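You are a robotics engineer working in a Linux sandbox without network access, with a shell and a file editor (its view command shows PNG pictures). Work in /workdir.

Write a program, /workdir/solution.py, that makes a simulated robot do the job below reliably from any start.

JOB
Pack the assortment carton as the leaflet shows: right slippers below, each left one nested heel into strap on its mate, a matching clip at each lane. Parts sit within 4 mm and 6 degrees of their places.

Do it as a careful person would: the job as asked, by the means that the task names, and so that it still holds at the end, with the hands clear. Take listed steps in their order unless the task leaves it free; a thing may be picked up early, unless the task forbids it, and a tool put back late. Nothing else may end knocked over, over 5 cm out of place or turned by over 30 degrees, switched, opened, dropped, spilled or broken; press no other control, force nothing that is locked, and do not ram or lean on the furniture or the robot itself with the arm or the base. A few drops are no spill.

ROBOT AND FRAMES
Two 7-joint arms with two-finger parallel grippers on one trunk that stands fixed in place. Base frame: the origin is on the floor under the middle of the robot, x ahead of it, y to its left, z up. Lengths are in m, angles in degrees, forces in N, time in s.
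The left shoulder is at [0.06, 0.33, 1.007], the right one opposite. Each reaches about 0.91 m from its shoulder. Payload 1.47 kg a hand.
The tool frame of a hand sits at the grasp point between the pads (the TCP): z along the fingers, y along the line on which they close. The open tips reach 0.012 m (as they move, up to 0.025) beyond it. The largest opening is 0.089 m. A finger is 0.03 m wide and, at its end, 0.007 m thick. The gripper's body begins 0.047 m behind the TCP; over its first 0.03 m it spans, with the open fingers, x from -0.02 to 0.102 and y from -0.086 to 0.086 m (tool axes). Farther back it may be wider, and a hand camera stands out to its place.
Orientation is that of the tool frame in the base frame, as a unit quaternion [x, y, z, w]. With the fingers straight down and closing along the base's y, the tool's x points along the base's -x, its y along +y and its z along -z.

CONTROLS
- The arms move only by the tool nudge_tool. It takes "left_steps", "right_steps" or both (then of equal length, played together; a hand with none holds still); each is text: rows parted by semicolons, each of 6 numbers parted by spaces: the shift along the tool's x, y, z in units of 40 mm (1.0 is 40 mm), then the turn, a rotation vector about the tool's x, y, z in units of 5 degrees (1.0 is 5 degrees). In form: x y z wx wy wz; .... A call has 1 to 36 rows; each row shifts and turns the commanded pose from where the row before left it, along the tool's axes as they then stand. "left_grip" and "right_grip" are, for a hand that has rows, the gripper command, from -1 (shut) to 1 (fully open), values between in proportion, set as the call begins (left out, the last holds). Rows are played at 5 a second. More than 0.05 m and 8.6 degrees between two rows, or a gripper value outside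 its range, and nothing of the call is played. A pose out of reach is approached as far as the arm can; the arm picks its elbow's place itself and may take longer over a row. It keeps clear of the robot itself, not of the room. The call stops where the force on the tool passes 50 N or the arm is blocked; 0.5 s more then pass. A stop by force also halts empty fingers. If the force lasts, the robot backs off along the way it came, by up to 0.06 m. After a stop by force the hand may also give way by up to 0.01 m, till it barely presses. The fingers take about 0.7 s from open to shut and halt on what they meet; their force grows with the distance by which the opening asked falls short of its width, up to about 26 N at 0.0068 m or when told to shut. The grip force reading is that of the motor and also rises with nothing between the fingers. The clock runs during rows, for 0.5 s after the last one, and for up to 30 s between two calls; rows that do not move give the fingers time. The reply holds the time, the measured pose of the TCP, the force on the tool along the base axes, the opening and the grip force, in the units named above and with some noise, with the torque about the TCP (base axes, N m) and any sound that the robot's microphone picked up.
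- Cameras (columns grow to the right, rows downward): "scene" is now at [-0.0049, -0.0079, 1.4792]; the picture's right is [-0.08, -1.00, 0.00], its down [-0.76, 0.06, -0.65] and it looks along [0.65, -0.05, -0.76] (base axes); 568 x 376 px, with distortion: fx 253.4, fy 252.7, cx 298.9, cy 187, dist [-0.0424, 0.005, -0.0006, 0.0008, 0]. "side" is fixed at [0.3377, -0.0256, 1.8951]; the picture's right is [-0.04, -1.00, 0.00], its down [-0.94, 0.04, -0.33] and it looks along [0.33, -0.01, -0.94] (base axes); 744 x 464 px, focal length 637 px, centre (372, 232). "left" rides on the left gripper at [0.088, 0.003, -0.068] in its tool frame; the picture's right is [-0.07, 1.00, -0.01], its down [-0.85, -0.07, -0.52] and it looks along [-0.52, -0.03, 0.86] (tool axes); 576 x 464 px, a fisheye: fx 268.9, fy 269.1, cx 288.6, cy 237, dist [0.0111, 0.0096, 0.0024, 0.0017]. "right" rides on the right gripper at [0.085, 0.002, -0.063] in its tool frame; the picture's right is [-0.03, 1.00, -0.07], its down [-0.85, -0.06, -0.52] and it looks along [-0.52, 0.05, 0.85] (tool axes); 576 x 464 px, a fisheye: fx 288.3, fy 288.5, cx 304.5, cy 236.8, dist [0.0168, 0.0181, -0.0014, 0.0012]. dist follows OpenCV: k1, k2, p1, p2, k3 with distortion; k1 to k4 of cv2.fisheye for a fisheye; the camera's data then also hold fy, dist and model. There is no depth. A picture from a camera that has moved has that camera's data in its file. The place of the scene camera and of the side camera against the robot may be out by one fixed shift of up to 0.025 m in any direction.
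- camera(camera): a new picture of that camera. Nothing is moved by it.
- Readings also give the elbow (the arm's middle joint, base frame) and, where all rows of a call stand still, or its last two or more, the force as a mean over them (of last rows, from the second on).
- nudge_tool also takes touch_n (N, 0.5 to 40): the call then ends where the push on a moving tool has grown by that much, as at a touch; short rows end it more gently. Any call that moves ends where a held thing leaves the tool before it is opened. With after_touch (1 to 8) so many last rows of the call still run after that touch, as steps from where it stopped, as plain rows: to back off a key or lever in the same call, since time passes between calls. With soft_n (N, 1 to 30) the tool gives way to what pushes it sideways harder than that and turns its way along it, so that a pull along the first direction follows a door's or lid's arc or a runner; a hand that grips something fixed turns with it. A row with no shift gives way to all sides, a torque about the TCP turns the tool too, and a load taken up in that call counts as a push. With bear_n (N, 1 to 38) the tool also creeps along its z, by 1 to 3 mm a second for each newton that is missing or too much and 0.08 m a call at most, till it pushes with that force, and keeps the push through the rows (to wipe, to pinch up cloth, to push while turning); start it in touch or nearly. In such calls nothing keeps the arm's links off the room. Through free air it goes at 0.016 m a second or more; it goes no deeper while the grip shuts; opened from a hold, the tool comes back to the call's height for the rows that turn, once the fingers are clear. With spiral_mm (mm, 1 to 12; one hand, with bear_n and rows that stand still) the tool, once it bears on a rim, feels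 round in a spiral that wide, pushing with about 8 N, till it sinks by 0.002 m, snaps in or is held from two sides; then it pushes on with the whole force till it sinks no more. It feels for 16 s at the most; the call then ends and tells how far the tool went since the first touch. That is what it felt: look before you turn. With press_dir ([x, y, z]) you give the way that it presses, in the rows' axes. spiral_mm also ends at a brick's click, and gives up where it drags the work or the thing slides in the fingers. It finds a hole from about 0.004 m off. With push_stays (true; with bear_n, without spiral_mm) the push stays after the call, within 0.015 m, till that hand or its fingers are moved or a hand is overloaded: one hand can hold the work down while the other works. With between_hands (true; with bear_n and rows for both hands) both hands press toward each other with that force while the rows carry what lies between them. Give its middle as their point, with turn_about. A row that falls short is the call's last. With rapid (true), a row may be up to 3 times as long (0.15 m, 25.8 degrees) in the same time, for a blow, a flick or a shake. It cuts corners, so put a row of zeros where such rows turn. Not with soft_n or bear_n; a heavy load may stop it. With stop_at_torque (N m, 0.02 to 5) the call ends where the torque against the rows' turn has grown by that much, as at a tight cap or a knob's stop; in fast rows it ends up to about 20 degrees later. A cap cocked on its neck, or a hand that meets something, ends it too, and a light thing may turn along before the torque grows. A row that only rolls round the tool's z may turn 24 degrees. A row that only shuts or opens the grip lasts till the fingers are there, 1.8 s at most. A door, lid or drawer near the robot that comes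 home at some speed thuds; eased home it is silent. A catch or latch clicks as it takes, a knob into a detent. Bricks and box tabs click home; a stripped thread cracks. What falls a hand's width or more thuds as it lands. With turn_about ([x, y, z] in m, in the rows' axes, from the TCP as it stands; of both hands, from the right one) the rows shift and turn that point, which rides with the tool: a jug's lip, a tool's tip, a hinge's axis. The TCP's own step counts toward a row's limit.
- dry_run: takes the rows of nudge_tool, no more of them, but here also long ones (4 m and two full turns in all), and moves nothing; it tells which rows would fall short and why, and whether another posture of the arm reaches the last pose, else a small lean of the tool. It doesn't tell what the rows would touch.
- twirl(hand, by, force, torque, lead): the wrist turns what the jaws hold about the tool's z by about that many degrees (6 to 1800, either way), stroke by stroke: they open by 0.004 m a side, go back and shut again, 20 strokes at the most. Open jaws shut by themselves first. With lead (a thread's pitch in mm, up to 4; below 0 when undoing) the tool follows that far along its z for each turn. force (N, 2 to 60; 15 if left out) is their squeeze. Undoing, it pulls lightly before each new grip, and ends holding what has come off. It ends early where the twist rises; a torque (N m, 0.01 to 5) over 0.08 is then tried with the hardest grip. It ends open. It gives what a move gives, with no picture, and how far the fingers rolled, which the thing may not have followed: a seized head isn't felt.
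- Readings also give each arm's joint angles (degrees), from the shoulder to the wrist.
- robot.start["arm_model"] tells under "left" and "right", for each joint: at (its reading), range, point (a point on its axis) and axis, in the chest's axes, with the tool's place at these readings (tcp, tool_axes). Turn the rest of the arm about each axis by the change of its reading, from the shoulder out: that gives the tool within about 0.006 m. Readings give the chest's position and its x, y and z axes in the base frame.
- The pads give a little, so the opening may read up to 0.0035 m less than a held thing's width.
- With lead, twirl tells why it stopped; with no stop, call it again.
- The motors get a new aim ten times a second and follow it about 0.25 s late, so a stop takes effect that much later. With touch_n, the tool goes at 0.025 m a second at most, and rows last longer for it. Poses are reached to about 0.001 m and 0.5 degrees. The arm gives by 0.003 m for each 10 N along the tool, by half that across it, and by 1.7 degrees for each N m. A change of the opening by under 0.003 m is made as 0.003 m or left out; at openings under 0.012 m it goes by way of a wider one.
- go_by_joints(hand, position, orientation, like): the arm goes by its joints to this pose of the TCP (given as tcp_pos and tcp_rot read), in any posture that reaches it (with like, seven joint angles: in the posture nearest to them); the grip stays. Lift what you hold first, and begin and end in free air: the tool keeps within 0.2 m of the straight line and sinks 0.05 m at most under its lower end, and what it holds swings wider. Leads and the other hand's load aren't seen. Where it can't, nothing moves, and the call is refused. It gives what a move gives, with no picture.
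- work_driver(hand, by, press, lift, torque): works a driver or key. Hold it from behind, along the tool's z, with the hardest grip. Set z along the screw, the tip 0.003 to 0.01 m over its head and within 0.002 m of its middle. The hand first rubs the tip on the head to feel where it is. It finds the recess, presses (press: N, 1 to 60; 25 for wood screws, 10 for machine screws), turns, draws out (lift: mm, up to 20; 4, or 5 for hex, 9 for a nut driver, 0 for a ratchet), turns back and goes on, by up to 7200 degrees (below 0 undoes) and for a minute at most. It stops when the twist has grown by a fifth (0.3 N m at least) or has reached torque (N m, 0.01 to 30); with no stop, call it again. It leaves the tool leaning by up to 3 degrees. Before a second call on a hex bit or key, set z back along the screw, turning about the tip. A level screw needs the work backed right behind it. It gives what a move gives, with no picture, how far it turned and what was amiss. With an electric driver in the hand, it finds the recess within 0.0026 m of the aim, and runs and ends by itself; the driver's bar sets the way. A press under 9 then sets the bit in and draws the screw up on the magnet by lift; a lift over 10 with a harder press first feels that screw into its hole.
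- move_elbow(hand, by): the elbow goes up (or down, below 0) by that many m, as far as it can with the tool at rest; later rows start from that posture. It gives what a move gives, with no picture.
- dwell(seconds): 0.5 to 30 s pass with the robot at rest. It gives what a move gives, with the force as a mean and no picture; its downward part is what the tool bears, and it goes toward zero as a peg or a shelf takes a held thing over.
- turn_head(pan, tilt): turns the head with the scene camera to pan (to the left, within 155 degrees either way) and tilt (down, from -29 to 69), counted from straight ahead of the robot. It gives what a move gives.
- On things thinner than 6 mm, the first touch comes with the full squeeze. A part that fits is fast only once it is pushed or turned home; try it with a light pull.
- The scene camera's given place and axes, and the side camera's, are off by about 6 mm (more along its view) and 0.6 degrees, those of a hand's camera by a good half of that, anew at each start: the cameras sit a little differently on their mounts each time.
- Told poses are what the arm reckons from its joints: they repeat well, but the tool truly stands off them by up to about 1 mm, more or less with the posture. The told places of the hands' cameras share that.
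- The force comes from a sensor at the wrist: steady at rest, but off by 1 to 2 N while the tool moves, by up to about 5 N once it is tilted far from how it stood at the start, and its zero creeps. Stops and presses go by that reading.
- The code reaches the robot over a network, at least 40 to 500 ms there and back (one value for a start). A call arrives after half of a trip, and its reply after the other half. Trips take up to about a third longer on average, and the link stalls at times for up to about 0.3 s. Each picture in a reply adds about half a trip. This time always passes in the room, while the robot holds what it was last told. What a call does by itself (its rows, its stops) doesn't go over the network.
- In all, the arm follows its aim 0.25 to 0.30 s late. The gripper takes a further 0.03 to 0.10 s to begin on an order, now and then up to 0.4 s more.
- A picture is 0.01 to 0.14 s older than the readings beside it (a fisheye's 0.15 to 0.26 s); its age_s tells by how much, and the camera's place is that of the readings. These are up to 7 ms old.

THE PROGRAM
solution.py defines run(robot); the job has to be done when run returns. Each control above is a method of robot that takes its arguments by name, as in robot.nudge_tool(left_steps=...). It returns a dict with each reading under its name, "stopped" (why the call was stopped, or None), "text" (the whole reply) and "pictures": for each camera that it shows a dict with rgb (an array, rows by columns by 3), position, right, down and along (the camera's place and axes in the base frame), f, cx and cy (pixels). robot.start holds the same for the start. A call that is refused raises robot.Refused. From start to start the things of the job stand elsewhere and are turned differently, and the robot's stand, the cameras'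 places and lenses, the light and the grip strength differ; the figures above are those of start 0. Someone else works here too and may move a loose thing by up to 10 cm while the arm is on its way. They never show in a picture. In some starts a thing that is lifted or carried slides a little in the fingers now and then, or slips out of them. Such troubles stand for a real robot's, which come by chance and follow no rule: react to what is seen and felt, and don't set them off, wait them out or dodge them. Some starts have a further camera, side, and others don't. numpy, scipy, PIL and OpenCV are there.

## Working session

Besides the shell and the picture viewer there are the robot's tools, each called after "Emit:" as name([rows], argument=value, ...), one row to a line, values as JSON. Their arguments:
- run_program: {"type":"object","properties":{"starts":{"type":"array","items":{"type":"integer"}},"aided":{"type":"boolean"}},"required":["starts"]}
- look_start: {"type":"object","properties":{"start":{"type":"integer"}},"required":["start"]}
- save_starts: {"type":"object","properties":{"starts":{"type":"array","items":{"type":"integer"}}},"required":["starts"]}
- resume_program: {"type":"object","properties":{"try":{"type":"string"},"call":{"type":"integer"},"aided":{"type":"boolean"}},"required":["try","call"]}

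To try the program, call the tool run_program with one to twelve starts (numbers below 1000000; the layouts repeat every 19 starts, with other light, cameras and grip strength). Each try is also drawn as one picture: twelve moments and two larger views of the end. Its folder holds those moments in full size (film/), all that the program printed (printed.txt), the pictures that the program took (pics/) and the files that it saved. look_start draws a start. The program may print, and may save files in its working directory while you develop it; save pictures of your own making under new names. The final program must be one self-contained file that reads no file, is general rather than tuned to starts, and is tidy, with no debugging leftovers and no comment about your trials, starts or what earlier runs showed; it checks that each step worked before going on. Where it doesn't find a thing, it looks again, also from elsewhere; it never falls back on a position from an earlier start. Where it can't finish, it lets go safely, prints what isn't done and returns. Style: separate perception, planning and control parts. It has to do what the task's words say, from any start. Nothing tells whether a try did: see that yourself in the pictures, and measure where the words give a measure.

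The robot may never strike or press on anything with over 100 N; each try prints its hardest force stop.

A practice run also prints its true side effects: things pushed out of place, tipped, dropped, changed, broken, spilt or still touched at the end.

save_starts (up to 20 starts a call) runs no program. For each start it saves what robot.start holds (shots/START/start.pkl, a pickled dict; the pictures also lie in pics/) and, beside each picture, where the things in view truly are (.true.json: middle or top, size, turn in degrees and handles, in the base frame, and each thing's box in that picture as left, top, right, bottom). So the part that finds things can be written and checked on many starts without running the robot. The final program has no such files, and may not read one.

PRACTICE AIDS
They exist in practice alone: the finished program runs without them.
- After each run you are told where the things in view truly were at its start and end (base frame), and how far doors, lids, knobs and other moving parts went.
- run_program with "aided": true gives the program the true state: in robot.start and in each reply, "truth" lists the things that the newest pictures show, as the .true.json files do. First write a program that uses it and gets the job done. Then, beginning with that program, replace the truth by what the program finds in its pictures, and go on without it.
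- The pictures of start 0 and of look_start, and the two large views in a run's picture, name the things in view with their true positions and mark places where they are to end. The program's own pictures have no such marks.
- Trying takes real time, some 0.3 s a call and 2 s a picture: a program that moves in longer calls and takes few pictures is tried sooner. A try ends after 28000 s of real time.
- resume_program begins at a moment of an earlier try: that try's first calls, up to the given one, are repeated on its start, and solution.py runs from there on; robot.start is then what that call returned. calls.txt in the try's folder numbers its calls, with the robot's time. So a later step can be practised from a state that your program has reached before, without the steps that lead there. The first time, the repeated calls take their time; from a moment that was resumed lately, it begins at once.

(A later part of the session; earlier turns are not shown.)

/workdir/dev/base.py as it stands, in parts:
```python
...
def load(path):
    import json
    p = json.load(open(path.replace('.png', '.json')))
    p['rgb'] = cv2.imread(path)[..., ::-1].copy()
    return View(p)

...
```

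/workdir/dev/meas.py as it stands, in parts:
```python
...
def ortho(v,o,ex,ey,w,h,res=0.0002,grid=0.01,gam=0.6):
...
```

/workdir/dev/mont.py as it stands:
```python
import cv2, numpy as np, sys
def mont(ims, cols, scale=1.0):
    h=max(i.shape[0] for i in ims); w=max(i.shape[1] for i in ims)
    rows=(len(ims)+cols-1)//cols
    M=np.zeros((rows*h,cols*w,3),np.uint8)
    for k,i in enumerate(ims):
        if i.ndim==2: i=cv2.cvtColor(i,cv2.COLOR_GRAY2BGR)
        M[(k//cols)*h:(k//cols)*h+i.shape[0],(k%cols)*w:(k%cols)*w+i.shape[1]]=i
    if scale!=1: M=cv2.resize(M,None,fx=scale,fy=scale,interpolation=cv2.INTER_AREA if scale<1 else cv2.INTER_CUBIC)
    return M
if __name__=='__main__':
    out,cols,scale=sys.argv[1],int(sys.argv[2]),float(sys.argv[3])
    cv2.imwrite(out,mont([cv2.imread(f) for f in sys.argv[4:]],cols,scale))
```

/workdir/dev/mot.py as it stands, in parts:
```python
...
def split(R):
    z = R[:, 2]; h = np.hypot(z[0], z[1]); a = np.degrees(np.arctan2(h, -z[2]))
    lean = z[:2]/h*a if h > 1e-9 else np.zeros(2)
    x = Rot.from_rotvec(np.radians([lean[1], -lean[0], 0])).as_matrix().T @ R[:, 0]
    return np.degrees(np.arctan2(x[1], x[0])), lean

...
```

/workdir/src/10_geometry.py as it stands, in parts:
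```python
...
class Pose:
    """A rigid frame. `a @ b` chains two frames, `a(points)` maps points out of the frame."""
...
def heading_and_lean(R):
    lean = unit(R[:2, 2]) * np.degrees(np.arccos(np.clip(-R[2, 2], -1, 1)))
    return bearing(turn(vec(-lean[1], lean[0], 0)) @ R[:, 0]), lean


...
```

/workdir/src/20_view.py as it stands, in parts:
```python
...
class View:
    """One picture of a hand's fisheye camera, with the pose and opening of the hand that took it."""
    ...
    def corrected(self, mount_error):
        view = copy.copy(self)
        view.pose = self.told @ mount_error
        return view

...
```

Emit:
run_program(starts=[2,11,18,1,12,14,17])

```text
start 2: the program ran to its end; ended at 107 s after 73 calls; force stops 0; side effects: none; picture: runs/012_start2/film.png
truly, at the start (base frame, m): slotted end piece middle [0.664, -0.294, 0.763], turned -6.0 degrees; slotted end piece middle [0.669, -0.353, 0.763], turned -6.0 degrees; card divider middle [0.734, 0.141, 0.774], turned 172.0 degrees; card divider middle [0.73, 0.114, 0.774], turned 172.0 degrees; card divider middle [0.711, 0.069, 0.769], turned 175.0 degrees; small pink right-foot slipper middle [0.507, -0.512, 0.763], turned -17.0 degrees; small pink left-foot slipper middle [0.774, 0.267, 0.763], turned -178.0 degrees; pink size clip middle [0.769, -0.398, 0.752], turned 11.0 degrees; small green right-foot slipper middle [0.706, -0.503, 0.763], turned 173.0 degrees; small green left-foot slipper middle [0.585, 0.276, 0.763], turned -14.0 degrees; green size clip middle [0.567, -0.396, 0.752], turned -20.0 degrees; small blue right-foot slipper middle [0.599, -0.505, 0.763], turned -179.0 degrees; small blue left-foot slipper middle [0.684, 0.285, 0.763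], turned 171.0 degrees; blue size clip middle [0.619, -0.402, 0.752], turned -174.0 degrees; small white right-foot slipper middle [0.925, -0.391, 0.763], turned -33.0 degrees; small white left-foot slipper middle [0.88, 0.245, 0.763], turned 13.0 degrees
truly, at the end (base frame, m): slotted end piece middle [0.664, -0.294, 0.763], turned -6.0 degrees; slotted end piece middle [0.669, -0.353, 0.763], turned -6.0 degrees; card divider middle [0.734, 0.141, 0.774], turned 172.0 degrees; card divider middle [0.73, 0.114, 0.774], turned 172.0 degrees; card divider middle [0.711, 0.069, 0.769], turned 175.0 degrees; small pink right-foot slipper middle [0.507, -0.512, 0.763], turned -17.0 degrees; small pink left-foot slipper middle [0.774, 0.267, 0.763], turned -178.0 degrees; pink size clip middle [0.769, -0.398, 0.752], turned 11.0 degrees; small green right-foot slipper middle [0.706, -0.503, 0.763], turned 173.0 degrees; small green left-foot slipper middle [0.585, 0.276, 0.763], turned -14.0 degrees; green size clip middle [0.567, -0.396, 0.752], turned -20.0 degrees; small blue right-foot slipper middle [0.599, -0.505, 0.763], turned -179.0 degrees; small blue left-foot slipper middle [0.684, 0.285, 0.763], turned 171.0 degrees; blue size clip middle [0.619, -0.402, 0.752], turned -174.0 degrees; small white right-foot slipper middle [0.925, -0.391, 0.763], turned -33.0 degrees; small white left-foot slipper middle [0.88, 0.245, 0.763], turned 13.0 degrees

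start 11: the program ran to its end; ended at 111 s after 73 calls; force stops 0; side effects: none; picture: runs/012_start11/film.png
truly, at the start (base frame, m): slotted end piece middle [0.647, -0.258, 0.755], turned 2.0 degrees; slotted end piece middle [0.628, -0.315, 0.755], turned 8.0 degrees; card divider middle [0.714, 0.197, 0.76], turned -174.0 degrees; card divider middle [0.715, 0.151, 0.765], turned -174.0 degrees; card divider middle [0.731, 0.109, 0.76], turned -172.0 degrees; small pink right-foot slipper middle [0.582, 0.363, 0.755], turned 8.0 degrees; small pink left-foot slipper middle [0.773, -0.46, 0.755], turned -9.0 degrees; pink size clip middle [0.709, -0.402, 0.745], turned -13.0 degrees; small green right-foot slipper middle [0.883, 0.26, 0.755], turned -180.0 degrees; small green left-foot slipper middle [0.515, -0.452, 0.755], turned -8.0 degrees; green size clip middle [0.653, -0.395, 0.745], turned -12.0 degrees; small blue right-foot slipper middle [0.915, -0.463, 0.755], turned -35.0 degrees; small blue left-foot slipper middle [0.77, 0.28, 0.755], turned 172.0 degrees; blue size clip middle [0.838, -0.374, 0.745], turned 15.0 degrees; small white right-foot slipper middle [0.624, -0.497, 0.755], turned -6.0 degrees; small white left-foot slipper middle [0.667, 0.325, 0.755], turned -1.0 degrees
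truly, at the end (base frame, m): slotted end piece middle [0.647, -0.258, 0.755], turned 2.0 degrees; slotted end piece middle [0.628, -0.315, 0.755], turned 8.0 degrees; card divider middle [0.714, 0.197, 0.76], turned -174.0 degrees; card divider middle [0.715, 0.151, 0.765], turned -174.0 degrees; card divider middle [0.731, 0.109, 0.76], turned -172.0 degrees; small pink right-foot slipper middle [0.582, 0.363, 0.755], turned 8.0 degrees; small pink left-foot slipper middle [0.773, -0.46, 0.755], turned -9.0 degrees; pink size clip middle [0.709, -0.402, 0.745], turned -13.0 degrees; small green right-foot slipper middle [0.883, 0.26, 0.755], turned -180.0 degrees; small green left-foot slipper middle [0.515, -0.452, 0.755], turned -8.0 degrees; green size clip middle [0.653, -0.395, 0.745], turned -12.0 degrees; small blue right-foot slipper middle [0.915, -0.463, 0.755], turned -35.0 degrees; small blue left-foot slipper middle [0.77, 0.28, 0.755], turned 172.0 degrees; blue size clip middle [0.838, -0.374, 0.745], turned 15.0 degrees; small white right-foot slipper middle [0.624, -0.497, 0.755], turned -6.0 degrees; small white left-foot slipper middle [0.667, 0.325, 0.755], turned -1.0 degrees

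start 18: the program ran to its end; ended at 118 s after 73 calls; force stops 0; side effects: none; picture: runs/012_start18/film.png
truly, at the start (base frame, m): slotted end piece middle [0.721, -0.26, 0.758], turned -2.0 degrees; slotted end piece middle [0.647, -0.308, 0.758], turned -6.0 degrees; card divider middle [0.72, 0.181, 0.769], turned 169.0 degrees; card divider middle [0.715, 0.155, 0.769], turned 169.0 degrees; card divider middle [0.71, 0.129, 0.769], turned 169.0 degrees; small pink right-foot slipper middle [0.705, -0.496, 0.758], turned -176.0 degrees; small pink left-foot slipper middle [0.621, -0.444, 0.758], turned 174.0 degrees; pink size clip middle [0.534, -0.227, 0.748], turned -179.0 degrees; small green right-foot slipper middle [0.579, 0.302, 0.758], turned 9.0 degrees; small green left-foot slipper middle [0.786, 0.289, 0.758], turned 155.0 degrees; green size clip middle [0.73, -0.366, 0.748], turned -9.0 degrees; small blue right-foot slipper middle [0.52, -0.498, 0.758], turned 10.0 degrees; small blue left-foot slipper middle [0.667, 0.304, 0.758], turned 168.0 degrees; blue size clip middle [0.562, -0.337, 0.748], turned 158.0 degrees; small white right-foot slipper middle [0.917, -0.412, 0.758], turned -46.0 degrees; small white left-foot slipper middle [0.92, 0.292, 0.758], turned -6.0 degrees
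truly, at the end (base frame, m): slotted end piece middle [0.721, -0.26, 0.758], turned -2.0 degrees; slotted end piece middle [0.647, -0.308, 0.758], turned -6.0 degrees; card divider middle [0.72, 0.181, 0.769], turned 169.0 degrees; card divider middle [0.715, 0.155, 0.769], turned 169.0 degrees; card divider middle [0.71, 0.129, 0.769], turned 169.0 degrees; small pink right-foot slipper middle [0.705, -0.496, 0.758], turned -176.0 degrees; small pink left-foot slipper middle [0.621, -0.444, 0.758], turned 174.0 degrees; pink size clip middle [0.534, -0.227, 0.748], turned -179.0 degrees; small green right-foot slipper middle [0.579, 0.302, 0.758], turned 9.0 degrees; small green left-foot slipper middle [0.786, 0.289, 0.758], turned 155.0 degrees; green size clip middle [0.73, -0.366, 0.748], turned -9.0 degrees; small blue right-foot slipper middle [0.52, -0.498, 0.758], turned 10.0 degrees; small blue left-foot slipper middle [0.667, 0.304, 0.758], turned 168.0 degrees; blue size clip middle [0.562, -0.337, 0.748], turned 158.0 degrees; small white right-foot slipper middle [0.917, -0.412, 0.758], turned -46.0 degrees; small white left-foot slipper middle [0.92, 0.292, 0.758], turned -6.0 degrees

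start 1: the program ran to its end; ended at 87 s after 73 calls; force stops 0; side effects: none; picture: runs/012_start1/film.png
truly, at the start (base frame, m): slotted end piece middle [0.679, -0.256, 0.758], turned -7.0 degrees; slotted end piece middle [0.637, -0.324, 0.758], turned -14.0 degrees; card divider middle [0.747, 0.161, 0.769], turned 173.0 degrees; card divider middle [0.744, 0.135, 0.769], turned 173.0 degrees; card divider middle [0.741, 0.109, 0.769], turned 173.0 degrees; small pink right-foot slipper middle [0.795, -0.506, 0.758], turned 138.0 degrees; small pink left-foot slipper middle [0.773, 0.315, 0.758], turned 174.0 degrees; pink size clip middle [0.616, -0.371, 0.748], turned 175.0 degrees; small green right-foot slipper middle [0.873, 0.26, 0.758], turned -45.0 degrees; small green left-foot slipper middle [0.682, -0.48, 0.758], turned 8.0 degrees; green size clip middle [0.679, -0.375, 0.748], turned 143.0 degrees; small blue right-foot slipper middle [0.693, 0.35, 0.758], turned 6.0 degrees; small blue left-foot slipper middle [0.603, -0.472, 0.758], turned -178.0 degrees; blue size clip middle [0.871, -0.282, 0.748], turned 20.0 degrees; small white right-foot slipper middle [0.592, 0.278, 0.758], turned 175.0 degrees; small white left-foot slipper middle [0.521, -0.452, 0.758], turned 6.0 degrees
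truly, at the end (base frame, m): slotted end piece middle [0.679, -0.256, 0.758], turned -7.0 degrees; slotted end piece middle [0.637, -0.324, 0.758], turned -14.0 degrees; card divider middle [0.747, 0.161, 0.769], turned 173.0 degrees; card divider middle [0.744, 0.135, 0.769], turned 173.0 degrees; card divider middle [0.741, 0.109, 0.769], turned 173.0 degrees; small pink right-foot slipper middle [0.795, -0.506, 0.758], turned 138.0 degrees; small pink left-foot slipper middle [0.773, 0.315, 0.758], turned 174.0 degrees; pink size clip middle [0.616, -0.371, 0.748], turned 175.0 degrees; small green right-foot slipper middle [0.873, 0.26, 0.758], turned -45.0 degrees; small green left-foot slipper middle [0.682, -0.48, 0.758], turned 8.0 degrees; green size clip middle [0.679, -0.375, 0.748], turned 143.0 degrees; small blue right-foot slipper middle [0.693, 0.35, 0.758], turned 6.0 degrees; small blue left-foot slipper middle [0.603, -0.472, 0.758], turned -178.0 degrees; blue size clip middle [0.871, -0.282, 0.748], turned 20.0 degrees; small white right-foot slipper middle [0.592, 0.278, 0.758], turned 175.0 degrees; small white left-foot slipper middle [0.521, -0.452, 0.758], turned 6.0 degrees

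start 12: the program ran to its end; ended at 114 s after 73 calls; force stops 0; side effects: none; picture: runs/012_start12/film.png
truly, at the start (base frame, m): slotted end piece middle [0.687, -0.18, 0.766], turned 5.0 degrees; slotted end piece middle [0.727, -0.216, 0.766], turned 1.0 degrees; card divider middle [0.633, 0.277, 0.776], turned -180.0 degrees; card divider middle [0.654, 0.251, 0.776], turned -180.0 degrees; card divider middle [0.654, 0.224, 0.776], turned -180.0 degrees; small pink right-foot slipper middle [0.59, -0.376, 0.766], turned -179.0 degrees; small pink left-foot slipper middle [0.542, 0.435, 0.766], turned -149.0 degrees; pink size clip middle [0.892, -0.186, 0.756], turned -2.0 degrees; small green right-foot slipper middle [0.891, -0.332, 0.766], turned 6.0 degrees; small green left-foot slipper middle [0.834, 0.453, 0.766], turned -165.0 degrees; green size clip middle [0.622, -0.28, 0.756], turned -5.0 degrees; small blue right-foot slipper middle [0.675, -0.378, 0.766], turned -171.0 degrees; small blue left-foot slipper middle [0.774, -0.369, 0.766], turned 3.0 degrees; blue size clip middle [0.731, -0.273, 0.756], turned -25.0 degrees; small white right-foot slipper middle [0.641, 0.41, 0.766], turned 177.0 degrees; small white left-foot slipper middle [0.747, 0.416, 0.766], turned -180.0 degrees
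truly, at the end (base frame, m): slotted end piece middle [0.687, -0.18, 0.766], turned 5.0 degrees; slotted end piece middle [0.727, -0.216, 0.766], turned 1.0 degrees; card divider middle [0.633, 0.277, 0.776], turned -180.0 degrees; card divider middle [0.654, 0.251, 0.776], turned -180.0 degrees; card divider middle [0.654, 0.224, 0.776], turned -180.0 degrees; small pink right-foot slipper middle [0.59, -0.376, 0.766], turned -179.0 degrees; small pink left-foot slipper middle [0.542, 0.435, 0.766], turned -149.0 degrees; pink size clip middle [0.892, -0.186, 0.756], turned -2.0 degrees; small green right-foot slipper middle [0.891, -0.332, 0.766], turned 6.0 degrees; small green left-foot slipper middle [0.834, 0.453, 0.766], turned -165.0 degrees; green size clip middle [0.622, -0.28, 0.756], turned -5.0 degrees; small blue right-foot slipper middle [0.675, -0.378, 0.766], turned -171.0 degrees; small blue left-foot slipper middle [0.774, -0.369, 0.766], turned 3.0 degrees; blue size clip middle [0.731, -0.273, 0.756], turned -25.0 degrees; small white right-foot slipper middle [0.641, 0.41, 0.766], turned 177.0 degrees; small white left-foot slipper middle [0.747, 0.416, 0.766], turned -180.0 degrees

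start 14: the program ran to its end; ended at 77 s after 73 calls; force stops 0; side effects: none; picture: runs/012_start14/film.png
truly, at the start (base frame, m): slotted end piece middle [0.676, -0.231, 0.769], turned -6.0 degrees; slotted end piece middle [0.656, -0.273, 0.769], turned -6.0 degrees; card divider middle [0.661, 0.24, 0.779], turned 167.0 degrees; card divider middle [0.655, 0.214, 0.779], turned 167.0 degrees; card divider middle [0.658, 0.167, 0.775], turned 171.0 degrees; small pink right-foot slipper middle [0.57, 0.393, 0.769], turned -25.0 degrees; small pink left-foot slipper middle [0.616, -0.437, 0.769], turned 167.0 degrees; pink size clip middle [0.801, -0.317, 0.758], turned 10.0 degrees; small green right-foot slipper middle [0.857, -0.429, 0.769], turned -18.0 degrees; small green left-foot slipper middle [0.724, -0.421, 0.769], turned 166.0 degrees; green size clip middle [0.566, -0.363, 0.758], turned 0.0 degrees; small blue right-foot slipper middle [0.661, 0.353, 0.769], turned 169.0 degrees; small blue left-foot slipper middle [0.527, -0.475, 0.769], turned 2.0 degrees; blue size clip middle [0.691, -0.322, 0.758], turned 16.0 degrees; small white right-foot slipper middle [0.905, 0.334, 0.769], turned 139.0 degrees; small white left-foot slipper middle [0.753, 0.335, 0.769], turned 9.0 degrees
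truly, at the end (base frame, m): slotted end piece middle [0.676, -0.231, 0.769], turned -6.0 degrees; slotted end piece middle [0.656, -0.273, 0.769], turned -6.0 degrees; card divider middle [0.661, 0.24, 0.779], turned 167.0 degrees; card divider middle [0.655, 0.214, 0.779], turned 167.0 degrees; card divider middle [0.658, 0.167, 0.775], turned 171.0 degrees; small pink right-foot slipper middle [0.57, 0.393, 0.769], turned -25.0 degrees; small pink left-foot slipper middle [0.616, -0.437, 0.769], turned 167.0 degrees; pink size clip middle [0.801, -0.317, 0.758], turned 10.0 degrees; small green right-foot slipper middle [0.857, -0.429, 0.769], turned -18.0 degrees; small green left-foot slipper middle [0.724, -0.421, 0.769], turned 166.0 degrees; green size clip middle [0.566, -0.363, 0.758], turned 0.0 degrees; small blue right-foot slipper middle [0.661, 0.353, 0.769], turned 169.0 degrees; small blue left-foot slipper middle [0.527, -0.475, 0.769], turned 2.0 degrees; blue size clip middle [0.691, -0.322, 0.758], turned 16.0 degrees; small white right-foot slipper middle [0.905, 0.334, 0.769], turned 139.0 degrees; small white left-foot slipper middle [0.753, 0.335, 0.769], turned 9.0 degrees

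start 17: the program ran to its end; ended at 112 s after 73 calls; force stops 0; side effects: none; picture: runs/012_start17/film.png
truly, at the start (base frame, m): slotted end piece middle [0.683, -0.298, 0.758], turned -5.0 degrees; slotted end piece middle [0.682, -0.341, 0.758], turned -2.0 degrees; card divider middle [0.711, 0.133, 0.768], turned 167.0 degrees; card divider middle [0.705, 0.108, 0.768], turned 167.0 degrees; card divider middle [0.699, 0.082, 0.768], turned 167.0 degrees; small pink right-foot slipper middle [0.625, -0.524, 0.758], turned 162.0 degrees; small pink left-foot slipper middle [0.842, 0.273, 0.758], turned 6.0 degrees; pink size clip middle [0.573, -0.397, 0.747], turned 175.0 degrees; small green right-foot slipper middle [0.93, 0.251, 0.758], turned 14.0 degrees; small green left-foot slipper middle [0.524, -0.501, 0.758], turned 7.0 degrees; green size clip middle [0.676, -0.407, 0.747], turned 159.0 degrees; small blue right-foot slipper middle [0.608, 0.266, 0.758], turned -5.0 degrees; small blue left-foot slipper middle [0.714, -0.555, 0.758], turned -178.0 degrees; blue size clip middle [0.631, -0.383, 0.747], turned 171.0 degrees; small white right-foot slipper middle [0.886, -0.467, 0.758], turned -27.0 degrees; small white left-foot slipper middle [0.729, 0.257, 0.758], turned 14.0 degrees
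truly, at the end (base frame, m): slotted end piece middle [0.683, -0.298, 0.758], turned -5.0 degrees; slotted end piece middle [0.682, -0.341, 0.758], turned -2.0 degrees; card divider middle [0.711, 0.133, 0.768], turned 167.0 degrees; card divider middle [0.705, 0.108, 0.768], turned 167.0 degrees; card divider middle [0.699, 0.082, 0.768], turned 167.0 degrees; small pink right-foot slipper middle [0.625, -0.524, 0.758], turned 162.0 degrees; small pink left-foot slipper middle [0.842, 0.273, 0.758], turned 6.0 degrees; pink size clip middle [0.573, -0.397, 0.747], turned 175.0 degrees; small green right-foot slipper middle [0.93, 0.251, 0.758], turned 14.0 degrees; small green left-foot slipper middle [0.524, -0.501, 0.758], turned 7.0 degrees; green size clip middle [0.676, -0.407, 0.747], turned 159.0 degrees; small blue right-foot slipper middle [0.608, 0.266, 0.758], turned -5.0 degrees; small blue left-foot slipper middle [0.714, -0.555, 0.758], turned -178.0 degrees; blue size clip middle [0.631, -0.383, 0.747], turned 171.0 degrees; small white right-foot slipper middle [0.886, -0.467, 0.758], turned -27.0 degrees; small white left-foot slipper middle [0.729, 0.257, 0.758], turned 14.0 degrees
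```

```bash
cd /workdir && ./lg 2 120; ls runs/012_start2; cat > dev/data.py <<'E'
import sys,pickle,glob,json; sys.path.insert(0,'/workdir/dev')
from mont import mont
for f in sorted(glob.glob('/workdir/src/*.py')): exec(compile(open(f).read(),f,'exec'))
from lay import things
np.set_printoptions(suppress=True,linewidth=200,precision=2)
STARTS=[2,11,18,1,12,14,17]
def data(n):
    D=pickle.load(open(f'/workdir/runs/012_start{n}/data.pkl','rb'))
    return {k:[View(p,Pose(a,b),w) for p,a,b,w in v] for k,v in D.items()}
def bgr(v,g=0.8): return np.ascontiguousarray((255*(np.clip(v.image,0,255)[...,::-1]/255)**g).astype(np.uint8))
def save(ims,cols,scale=1,name='a'): cv2.imwrite(f'/workdir/v/{name}.png',mont(ims,cols,scale))
E
cd dev; python - <<'E'
from data import *
ims=[]
for n in (11,18,14):
    D=data(n); ims+=[bgr(D['right','cal'][0]),bgr(D['right','side'][0]),bgr(D['left','side'][0]),bgr(D['right','leaf'][1])]
save(ims,4,0.85)
E
```

```text
right cal 15.7 [ 637. -22. 1015.] [-0.5 -0.5 0.4] [ 41. 17. -10. 98. -20. 40. 44.] None
right cal 21.1 [637. -3. 981.] [ 0.7 -0.2 -0.8] [ 28. 28. 6. 80. -12. 59. -57.] None
right cal 25.2 [637. -68. 951.] [ 0.2 -0. 1.2] [ 15. 15. 9. 113. 16. 22. -46.] None
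right cal 29.8 [583. -17. 940.] [-0.2 0.4 -0.1] [ 87. 21. -58. 121. -64. 12. 82.] None
right cal 34.1 [662. 5. 956.] [-0.1 -0.2 -1.1] [ 58. 40. -31. 75. -8. 58. 63.] None
right cal 38.2 [685. -69. 994.] [0.3 0.1 0.1] [ 46. 34. -30. 75. 13. 62. 82.] None
right leaf 43.6 [794. -46. 933.] [0.6 0.3 0. ] [ 56. 53. -47. 88. -13. -4. 56.] None
right leaf 46.9 [ 794. -186. 933.] [-0.2 -0.4 0.3] [ 43. 44. -42. 102. -20. -18. 48.] None
right side 50.9 [ 573. -293. 945.] [-0.1 -0.5 -0.2] [ 19. -6. -16. 140. -12. 14. 14.] None
right side 54.2 [ 698. -293. 935.] [ 0.3 -1. -0.2] [ 15. 17. -12. 119. 1. 7. 4.] None
right side 57.5 [ 698. -453. 935.] [ 0.2 -0.2 0.4] [-20. 18. 10. 115. 22. 10. -32.] None
right side 60.9 [ 573. -453. 945.] [ 0.4 0.4 -0.8] [-23. -3. 10. 136. 25. 18. -35.] None
left cal 67.3 [ 636. -23. 1011.] [-0.9 -1.5 2.5] [ 58. 23. -27. 92. -11. 41. 42.] None
left cal 72.0 [657. -1. 984.] [-0.5 -0. 0.3] [ 52. 36. -30. 73. 12. 62. 89.] None
left cal 76.2 [652. 36. 937.] [-0. -0.2 -0.9] [ 37. 22. -12. 107. 28. 23. 28.] None
left cal 80.6 [589. -34. 943.] [0.9 0. 1.1] [ 97. 35. -65. 117. -22. 9. 53.] None
left cal 84.9 [660. -92. 950.] [-0.5 0.2 -0.2] [ 54. 55. -26. 47. -6. 71. -13.] None
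left cal 89.2 [659. -73. 985.] [ 0.3 -0. 0.1] [ 43. 42. -12. 60. -2. 64. -59.] None
left side 94.5 [572. 247. 941.] [-0.3 -0.2 0. ] [ 43. -5. -34. 138. -24. 17. 29.] None
left side 97.9 [698. 247. 931.] [ 0.5 0.9 -0.1] [ 35. 20. -27. 118. 9. 7. 4.] None
left side 101.2 [698. 407. 931.] [0.2 0.3 0.4] [ -3. 17. -2. 117. 28. 8. -31.] None
left side 104.6 [572. 407. 941.] [ 0.2 -0. 0.6] [ -1. -4. -7. 139. 14. 15. -21.] None
calls.txt
data.pkl
film
film.png
log.txt
pics
printed.txt
solution.py
```

View /workdir/v/a.png

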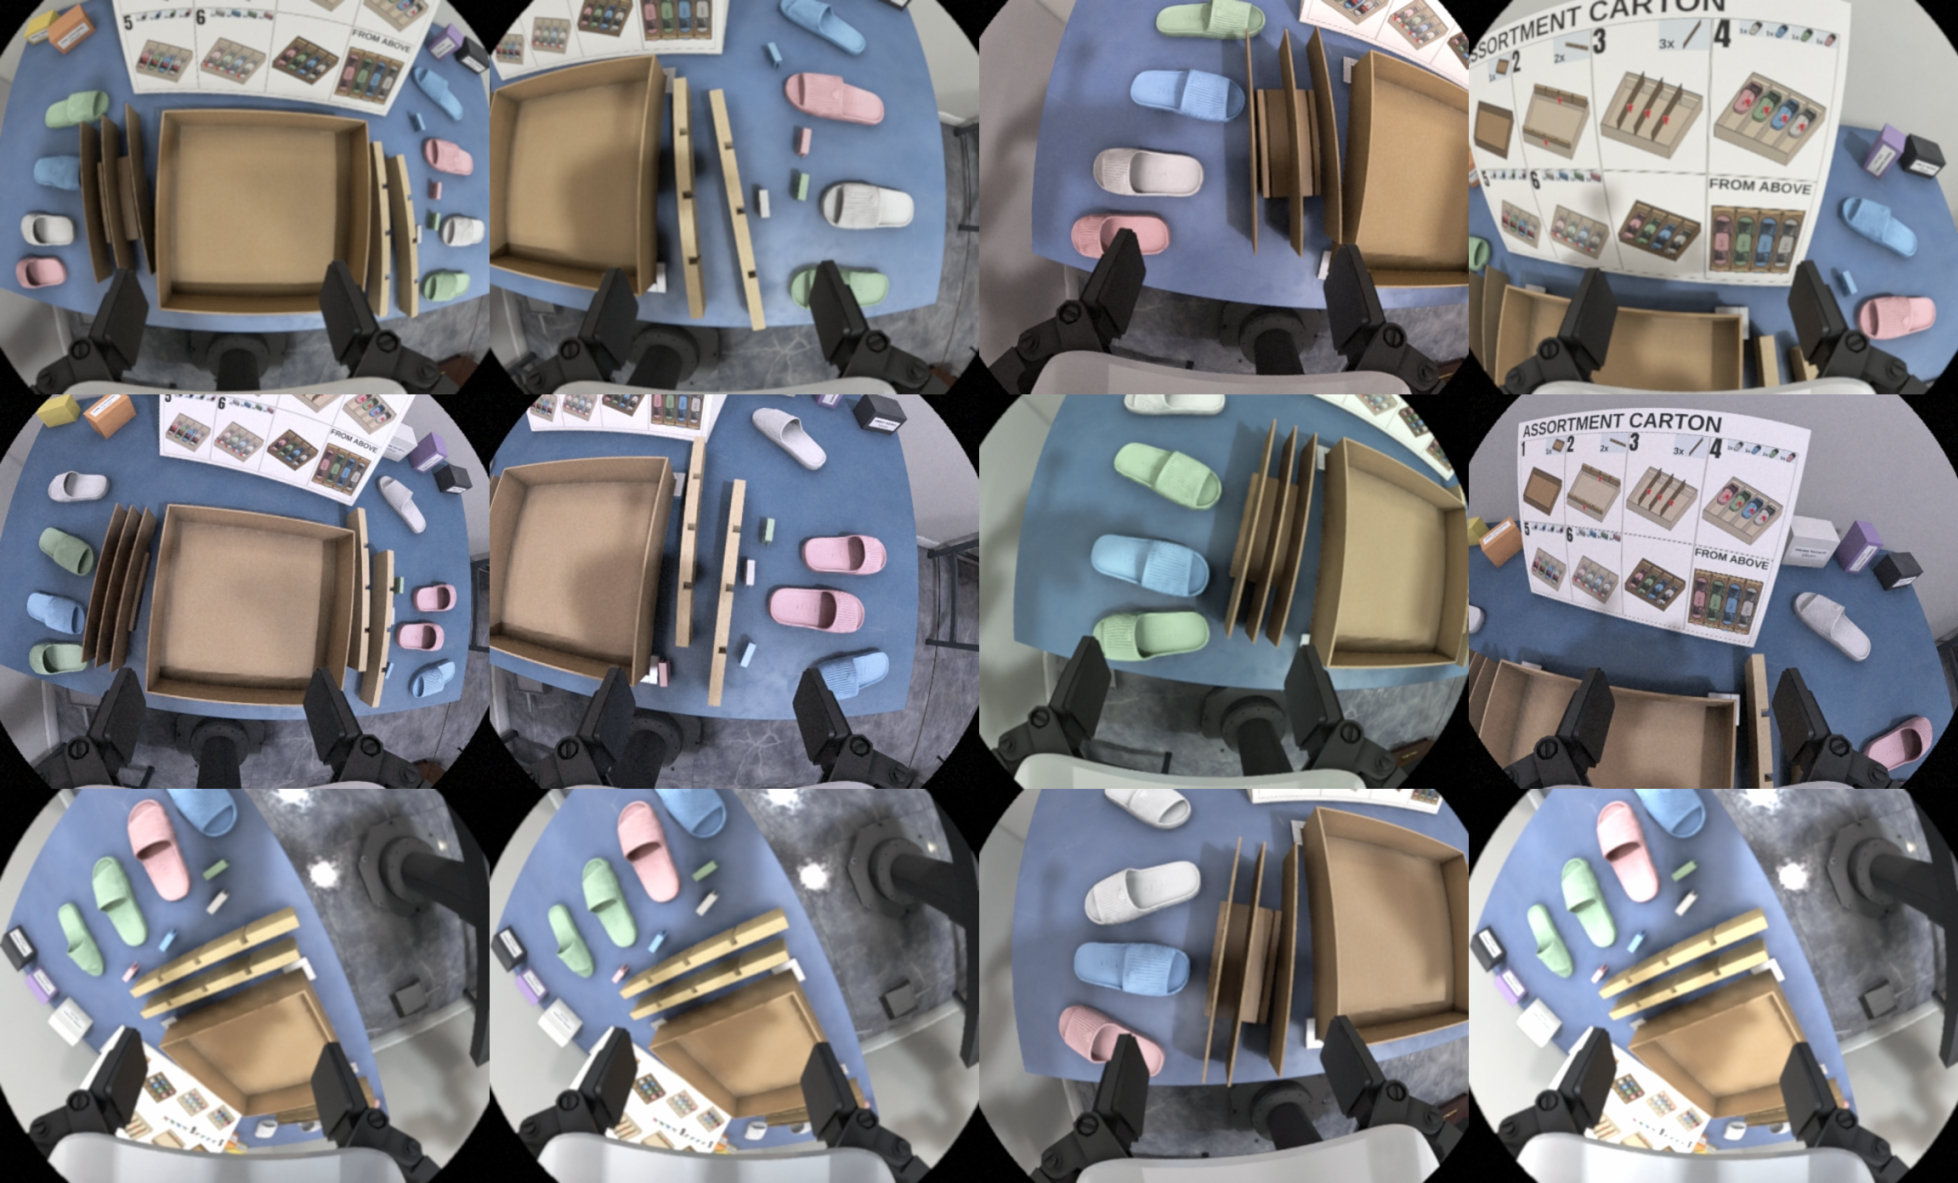

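```bash
cd /workdir && ./lg 14 420 | head -4; grep -L "stopped" runs/012_*/log.txt; python - <<'E'
import pickle,numpy as np,sys
sys.path.insert(0,'dev')
from data import *
for n in list(range(22))+[38,57,1000,1001,54321]:
    s=pickle.load(open(f'shots/{n}/start.pkl','rb')); o=[]
    for a in ('left','right'):
        h,l=heading_and_lean(Rotation.from_quat(s[a+'_tcp_rot']).as_matrix()); o+=[np.round(np.array(s[a+'_tcp_pos'])*100).astype(int),int(h),np.round(s[a+'_joint angles']).astype(int)]
    print(n,*[' '.join(str(x).split()) for x in o])
E
```

```text
right cal 11.0 [ 644. -25. 1017.] [ -97.2 -255.4 -6.2] [ 130. -94. -50. 110. -88. 125. -176.] None
right cal 13.1 [639. 4. 980.] [ -91.7 -285. 31.3] [ 130. -94. -50. 110. -88. 125. -176.] None
right cal 15.1 [642. -64. 954.] [ -95.3 -216.4 57.3] [ 130. -94. -50. 110. -88. 125. -176.] None
right cal 17.1 [589. -17. 945.] [ -42. -263.9 66.2] [ 130. -94. -50. 110. -88. 125. -176.] None
runs/012_start1/log.txt
runs/012_start11/log.txt
runs/012_start12/log.txt
runs/012_start14/log.txt
runs/012_start17/log.txt
runs/012_start18/log.txt
runs/012_start2/log.txt
0 [ 41 21 109] 180 [ 72 -29 -40 116 -18 87 -144] [ 43 -16 102] 180 [ 66 -16 -37 121 -10 72 -147]
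1 [ 46 2 102] 179 [ 25 6 14 102 -2 72 -141] [ 41 -36 103] -180 [ 72 -54 -52 128 -40 92 -147]
2 [ 41 21 106] -179 [ 92 -42 -52 121 -32 89 -131] [ 38 -9 107] 180 [ 48 -15 -9 115 -2 80 -141]
3 [ 37 14 108] 180 [ 44 -23 -10 121 -4 82 -144] [ 44 -31 100] 179 [ 75 -42 -57 129 -35 79 -146]
4 [ 44 14 102] 180 [ 47 -10 -19 118 -3 71 -150] [ 34 -61 99] 180 [-39 -14 -5 127 -1 67 136]
5 [ 39 25 106] -179 [ 45 -30 -24 127 -12 80 -154] [ 45 -9 105] -179 [ 26 -3 5 107 0 76 -149]
6 [50 60 98] 179 [ 1 10 -34 104 6 68 144] [ 44 -26 106] 180 [ 85 -41 -54 118 -32 89 -140]
7 [ 42 19 107] -179 [ 73 -24 -41 117 -16 82 -144] [ 41 -22 106] 179 [ 88 -42 -50 121 -30 89 -133]
8 [ 39 56 109] 179 [-39 -15 3 113 1 82 144] [ 32 -64 99] -179 [-35 -15 -14 128 -4 67 133]
9 [ 38 9 109] -180 [ 46 -15 -8 113 -2 82 -141] [ 42 -19 104] 180 [ 66 -24 -38 123 -15 77 -146]
10 [ 38 57 108] 180 [-40 -15 3 114 1 81 143] [ 32 -64 104] 179 [-35 -16 -13 121 -4 75 134]
11 [47 64 98] 180 [-23 9 -15 104 2 68 141] [ 40 -24 107] 180 [ 64 -33 -36 123 -19 85 -146]
12 [ 48 39 103] 180 [-66 -19 51 119 15 74 159] [ 45 -11 106] -179 [ 36 -7 -6 110 -1 77 -150]
13 [ 41 53 108] -179 [-62 -17 26 114 8 82 143] [ 49 -34 104] 180 [ 87 -38 -66 112 -35 86 -152]
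14 [ 39 4 109] 180 [ 40 -7 2 104 0 83 -139] [ 51 -38 101] 179 [ 96 -60 -69 111 -54 96 -145]
15 [ 38 9 107] 180 [ 44 -15 -6 115 -2 80 -141] [ 32 -63 105] 180 [-53 -15 3 119 1 77 130]
16 [ 39 55 107] 180 [-66 -17 27 115 8 80 139] [ 49 -33 104] 179 [ 86 -39 -66 114 -35 85 -151]
17 [ 44 14 105] 180 [ 48 -12 -20 116 -4 75 -150] [ 45 -26 107] 180 [ 87 -38 -56 116 -31 88 -141]
18 [ 42 19 104] 180 [ 72 -26 -42 123 -17 77 -143] [ 44 -14 101] 179 [ 66 -13 -37 120 -8 70 -147]
19 [ 42 20 109] 179 [ 82 -32 -46 115 -22 89 -139] [ 53 -21 98] 179 [ 116 -38 -84 110 -38 78 -136]
20 [ 46 5 101] 180 [ 25 2 10 107 0 71 -145] [ 50 -36 99] 180 [ 90 -49 -71 117 -46 86 -148]
21 [ 41 21 103] -179 [ 31 -21 -10 127 -4 74 -158] [ 45 -11 101] 180 [ 33 -6 -4 117 0 70 -151]
38 [ 41 22 109] 180 [ 59 -27 -32 118 -14 85 -149] [ 44 -15 103] 180 [ 66 -16 -36 119 -10 74 -147]
57 [ 39 25 109] 179 [ 47 -30 -24 122 -12 86 -154] [ 45 -10 102] -179 [ 27 -4 4 113 0 71 -150]
1000 [ 49 38 106] 180 [ 89 -48 -65 109 -42 94 -151] [ 45 -10 104] 179 [ 27 -5 2 111 0 74 -150]
1001 [ 40 53 105] 180 [-62 -18 27 118 8 77 142] [ 43 -31 104] 180 [ 71 -39 -52 124 -30 83 -150]
54321 [ 47 26 102] -180 [ 92 -41 -63 119 -36 84 -140] [ 44 -13 100] 180 [ 48 -9 -19 121 -3 67 -150]
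```

```bash
cd /workdir; python - <<'E'
import numpy as np
H=np.load('dev/hull.npy')<2; print(H.shape); s=1.027
xs=np.arange(-36,36.1,.5)/s; ys=np.arange(-84,84.1,.5)/s; zs=np.arange(0,52.1,.5)/s
if H.shape[0]!=len(xs): H=H.transpose(1,0,2)
def ext(m,a): 
    i=np.where(m)[0]; return '%5.1f %5.1f'%(a[i[0]],a[i[-1]]) if len(i) else '    -     -'
ix=lambda a,v: np.argmin(abs(a-v))
for y in (-76,-74,-70,-64,-56,-45,-30,-15,-5,5,15,25,35,45,55,62,68,73,76):
    print('%3d'%y,' | '.join(ext(H[:,ix(ys,y),ix(zs,z)],xs) for z in (2,6,12,16,22,30,38)),'| top',ext(H[ix(xs,0),ix(ys,y)],zs)[6:])
for x in (-26,-20,-12,0,12,20,26): print('x%3d'%x,' | '.join(ext(H[ix(xs,x),:,ix(zs,z)],ys) for z in (2,6,12,16,24,30,38,43)))
E
cd dev; python - <<'E'
from meas import *
P='../runs/004_start2/pics/'; d=np.load('../runs/004_start2/d_right.npy'); c=np.array([0.507,-0.512,0.7395+.02]); ims=[]
fs=sorted(glob.glob(P+'*_right.png'))
for f in fs[1:25:2]:
    v=corrected(load(f),d); w=c-v.pos; w/=np.linalg.norm(w); ex=v.R[0]-w*(v.R[0]@w); ex/=np.linalg.norm(ex)
    ims.append(ortho(v,c,ex,np.cross(w,ex),.18,.16,0.0004,0,.8))
cv2.imwrite('../v/a.png',mont(ims,4)); print([f[-13:-10] for f in fs])
E
```

```text
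(145, 337, 104)
-76  -2.4   4.9 |  -9.7   9.7 |  -8.8   9.3 |  -7.8   6.3 |     -     - |     -     - |     -     - | top  16.6
-74 -10.2  11.2 | -13.6  13.6 | -13.6  13.6 | -12.2  12.7 |     -     - |     -     - |     -     - | top  18.0
-70 -15.6  16.6 | -18.5  19.0 | -18.5  19.0 | -17.5  18.0 |     -     - |     -     - |     -     - | top  19.5
-64 -19.5  20.9 | -21.4  21.9 | -21.9  22.9 | -21.9  21.9 | -12.2  -5.4 |     -     - |     -     - | top  20.4
-56 -19.5  22.9 | -23.4  23.9 | -24.3  24.8 | -23.9  23.9 | -18.5   0.5 |     -     - |     -     - | top  21.9
-45 -20.0  23.9 | -24.8  25.3 | -25.3  25.8 | -24.3  24.8 | -19.5   2.4 |     -     - |     -     - | top  22.4
-30 -20.9  24.3 | -24.8  25.8 | -25.3  26.8 | -24.8  25.8 | -19.5  12.7 |     -     - |     -     - | top  23.4
-15 -22.4  24.3 | -25.8  26.8 | -26.8  27.8 | -26.3  27.3 | -20.9  17.0 |  -7.8   5.4 |     -     - | top  33.1
 -5 -22.9  25.8 | -26.8  27.3 | -27.8  28.2 | -27.3  28.2 | -24.3  23.4 | -11.7  10.2 |     -     - | top  36.0
  5 -23.9  25.3 | -27.8  25.8 | -28.7  28.2 | -28.7  29.2 | -28.2  28.7 | -26.3  25.8 | -22.9  20.4 | top  43.8
 15 -24.8  26.3 | -29.2  27.8 | -29.7  29.2 | -29.2  30.2 | -28.7  28.7 | -26.3  25.8 | -20.4  18.0 | top  43.3
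 25 -25.3  25.8 | -29.7  27.8 | -30.2  29.7 | -29.7  30.2 | -29.2  28.2 | -24.8  22.9 | -16.1   6.8 | top  40.9
 35 -24.3  26.3 | -29.7  27.3 | -30.2  30.2 | -30.2  29.7 | -28.2  27.3 | -21.4  18.0 |  -9.3  -5.4 | top  36.0
 45 -24.3  24.8 | -29.2  25.8 | -29.7  28.7 | -29.2  27.8 | -26.3  25.3 | -17.0   9.3 |     -     - | top  31.6
 55 -22.9  22.4 | -27.8  24.8 | -28.2  25.8 | -27.3  24.3 | -23.9  18.5 |     -     - |     -     - | top  27.8
 62 -20.9  19.0 | -25.3  21.4 | -25.3  22.4 | -23.9  20.4 | -12.2   8.3 |     -     - |     -     - | top  23.9
 68 -18.0  15.1 | -21.4  16.6 | -21.9  17.5 | -18.0  15.1 |     -     - |     -     - |     -     - | top  19.5
 73 -10.7   6.8 | -15.1  10.2 | -15.1  10.7 |  -8.8   4.4 |     -     - |     -     - |     -     - | top  16.1
 76     -     - |  -5.4   1.0 |  -7.3   1.5 |     -     - |     -     - |     -     - |     -     - | top  13.1
x-26  32.6  32.6 | -21.4  60.9 | -38.9  60.9 | -21.4  58.4 |  -1.9  43.8 |   2.4  20.0 |     -     - |     -     -
x-20 -63.3  65.7 | -67.7  69.6 | -68.2  69.6 | -66.7  66.7 | -15.6  55.5 |  -3.4  39.9 |   2.4  17.5 |     -     -
x-12 -73.0  72.5 | -74.5  74.0 | -75.0  74.5 | -74.0  71.6 | -57.4  58.4 |  -3.9  48.7 |   1.0  29.7 |   3.4  15.1
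x  0 -75.9  74.5 | -76.9  75.9 | -76.9  75.9 | -76.4  73.0 | -25.3  61.8 | -22.4  48.7 |  -2.4  31.6 |   3.4  18.0
x 12 -73.5  70.6 | -74.5  71.6 | -75.0  72.1 | -74.0  70.1 | -19.0  56.5 |  -3.9  43.8 |   2.4  22.4 |   4.9   8.3
x 20 -66.2  60.9 | -68.6  64.8 | -69.1  65.7 | -67.7  63.3 |  -5.8  50.6 |   0.5  33.6 |   4.9  10.7 |     -     -
x 26  -8.8  40.4 | -46.7  49.2 | -51.1  56.0 | -35.5  53.1 |  -1.9  39.4 |   2.9  15.1 |     -     - |     -     -
['000', '006', '009', '011', '014', '016', '019', '021', '024', '026', '030', '032', '035', '037', '040', '042', '045', '047', '049', '053', '055', '058', '063', '065', '068', '073', '075', '078', '080', '083', '085', '089', '091', '093', '097', '100', '102', '104', '108', '110']
```

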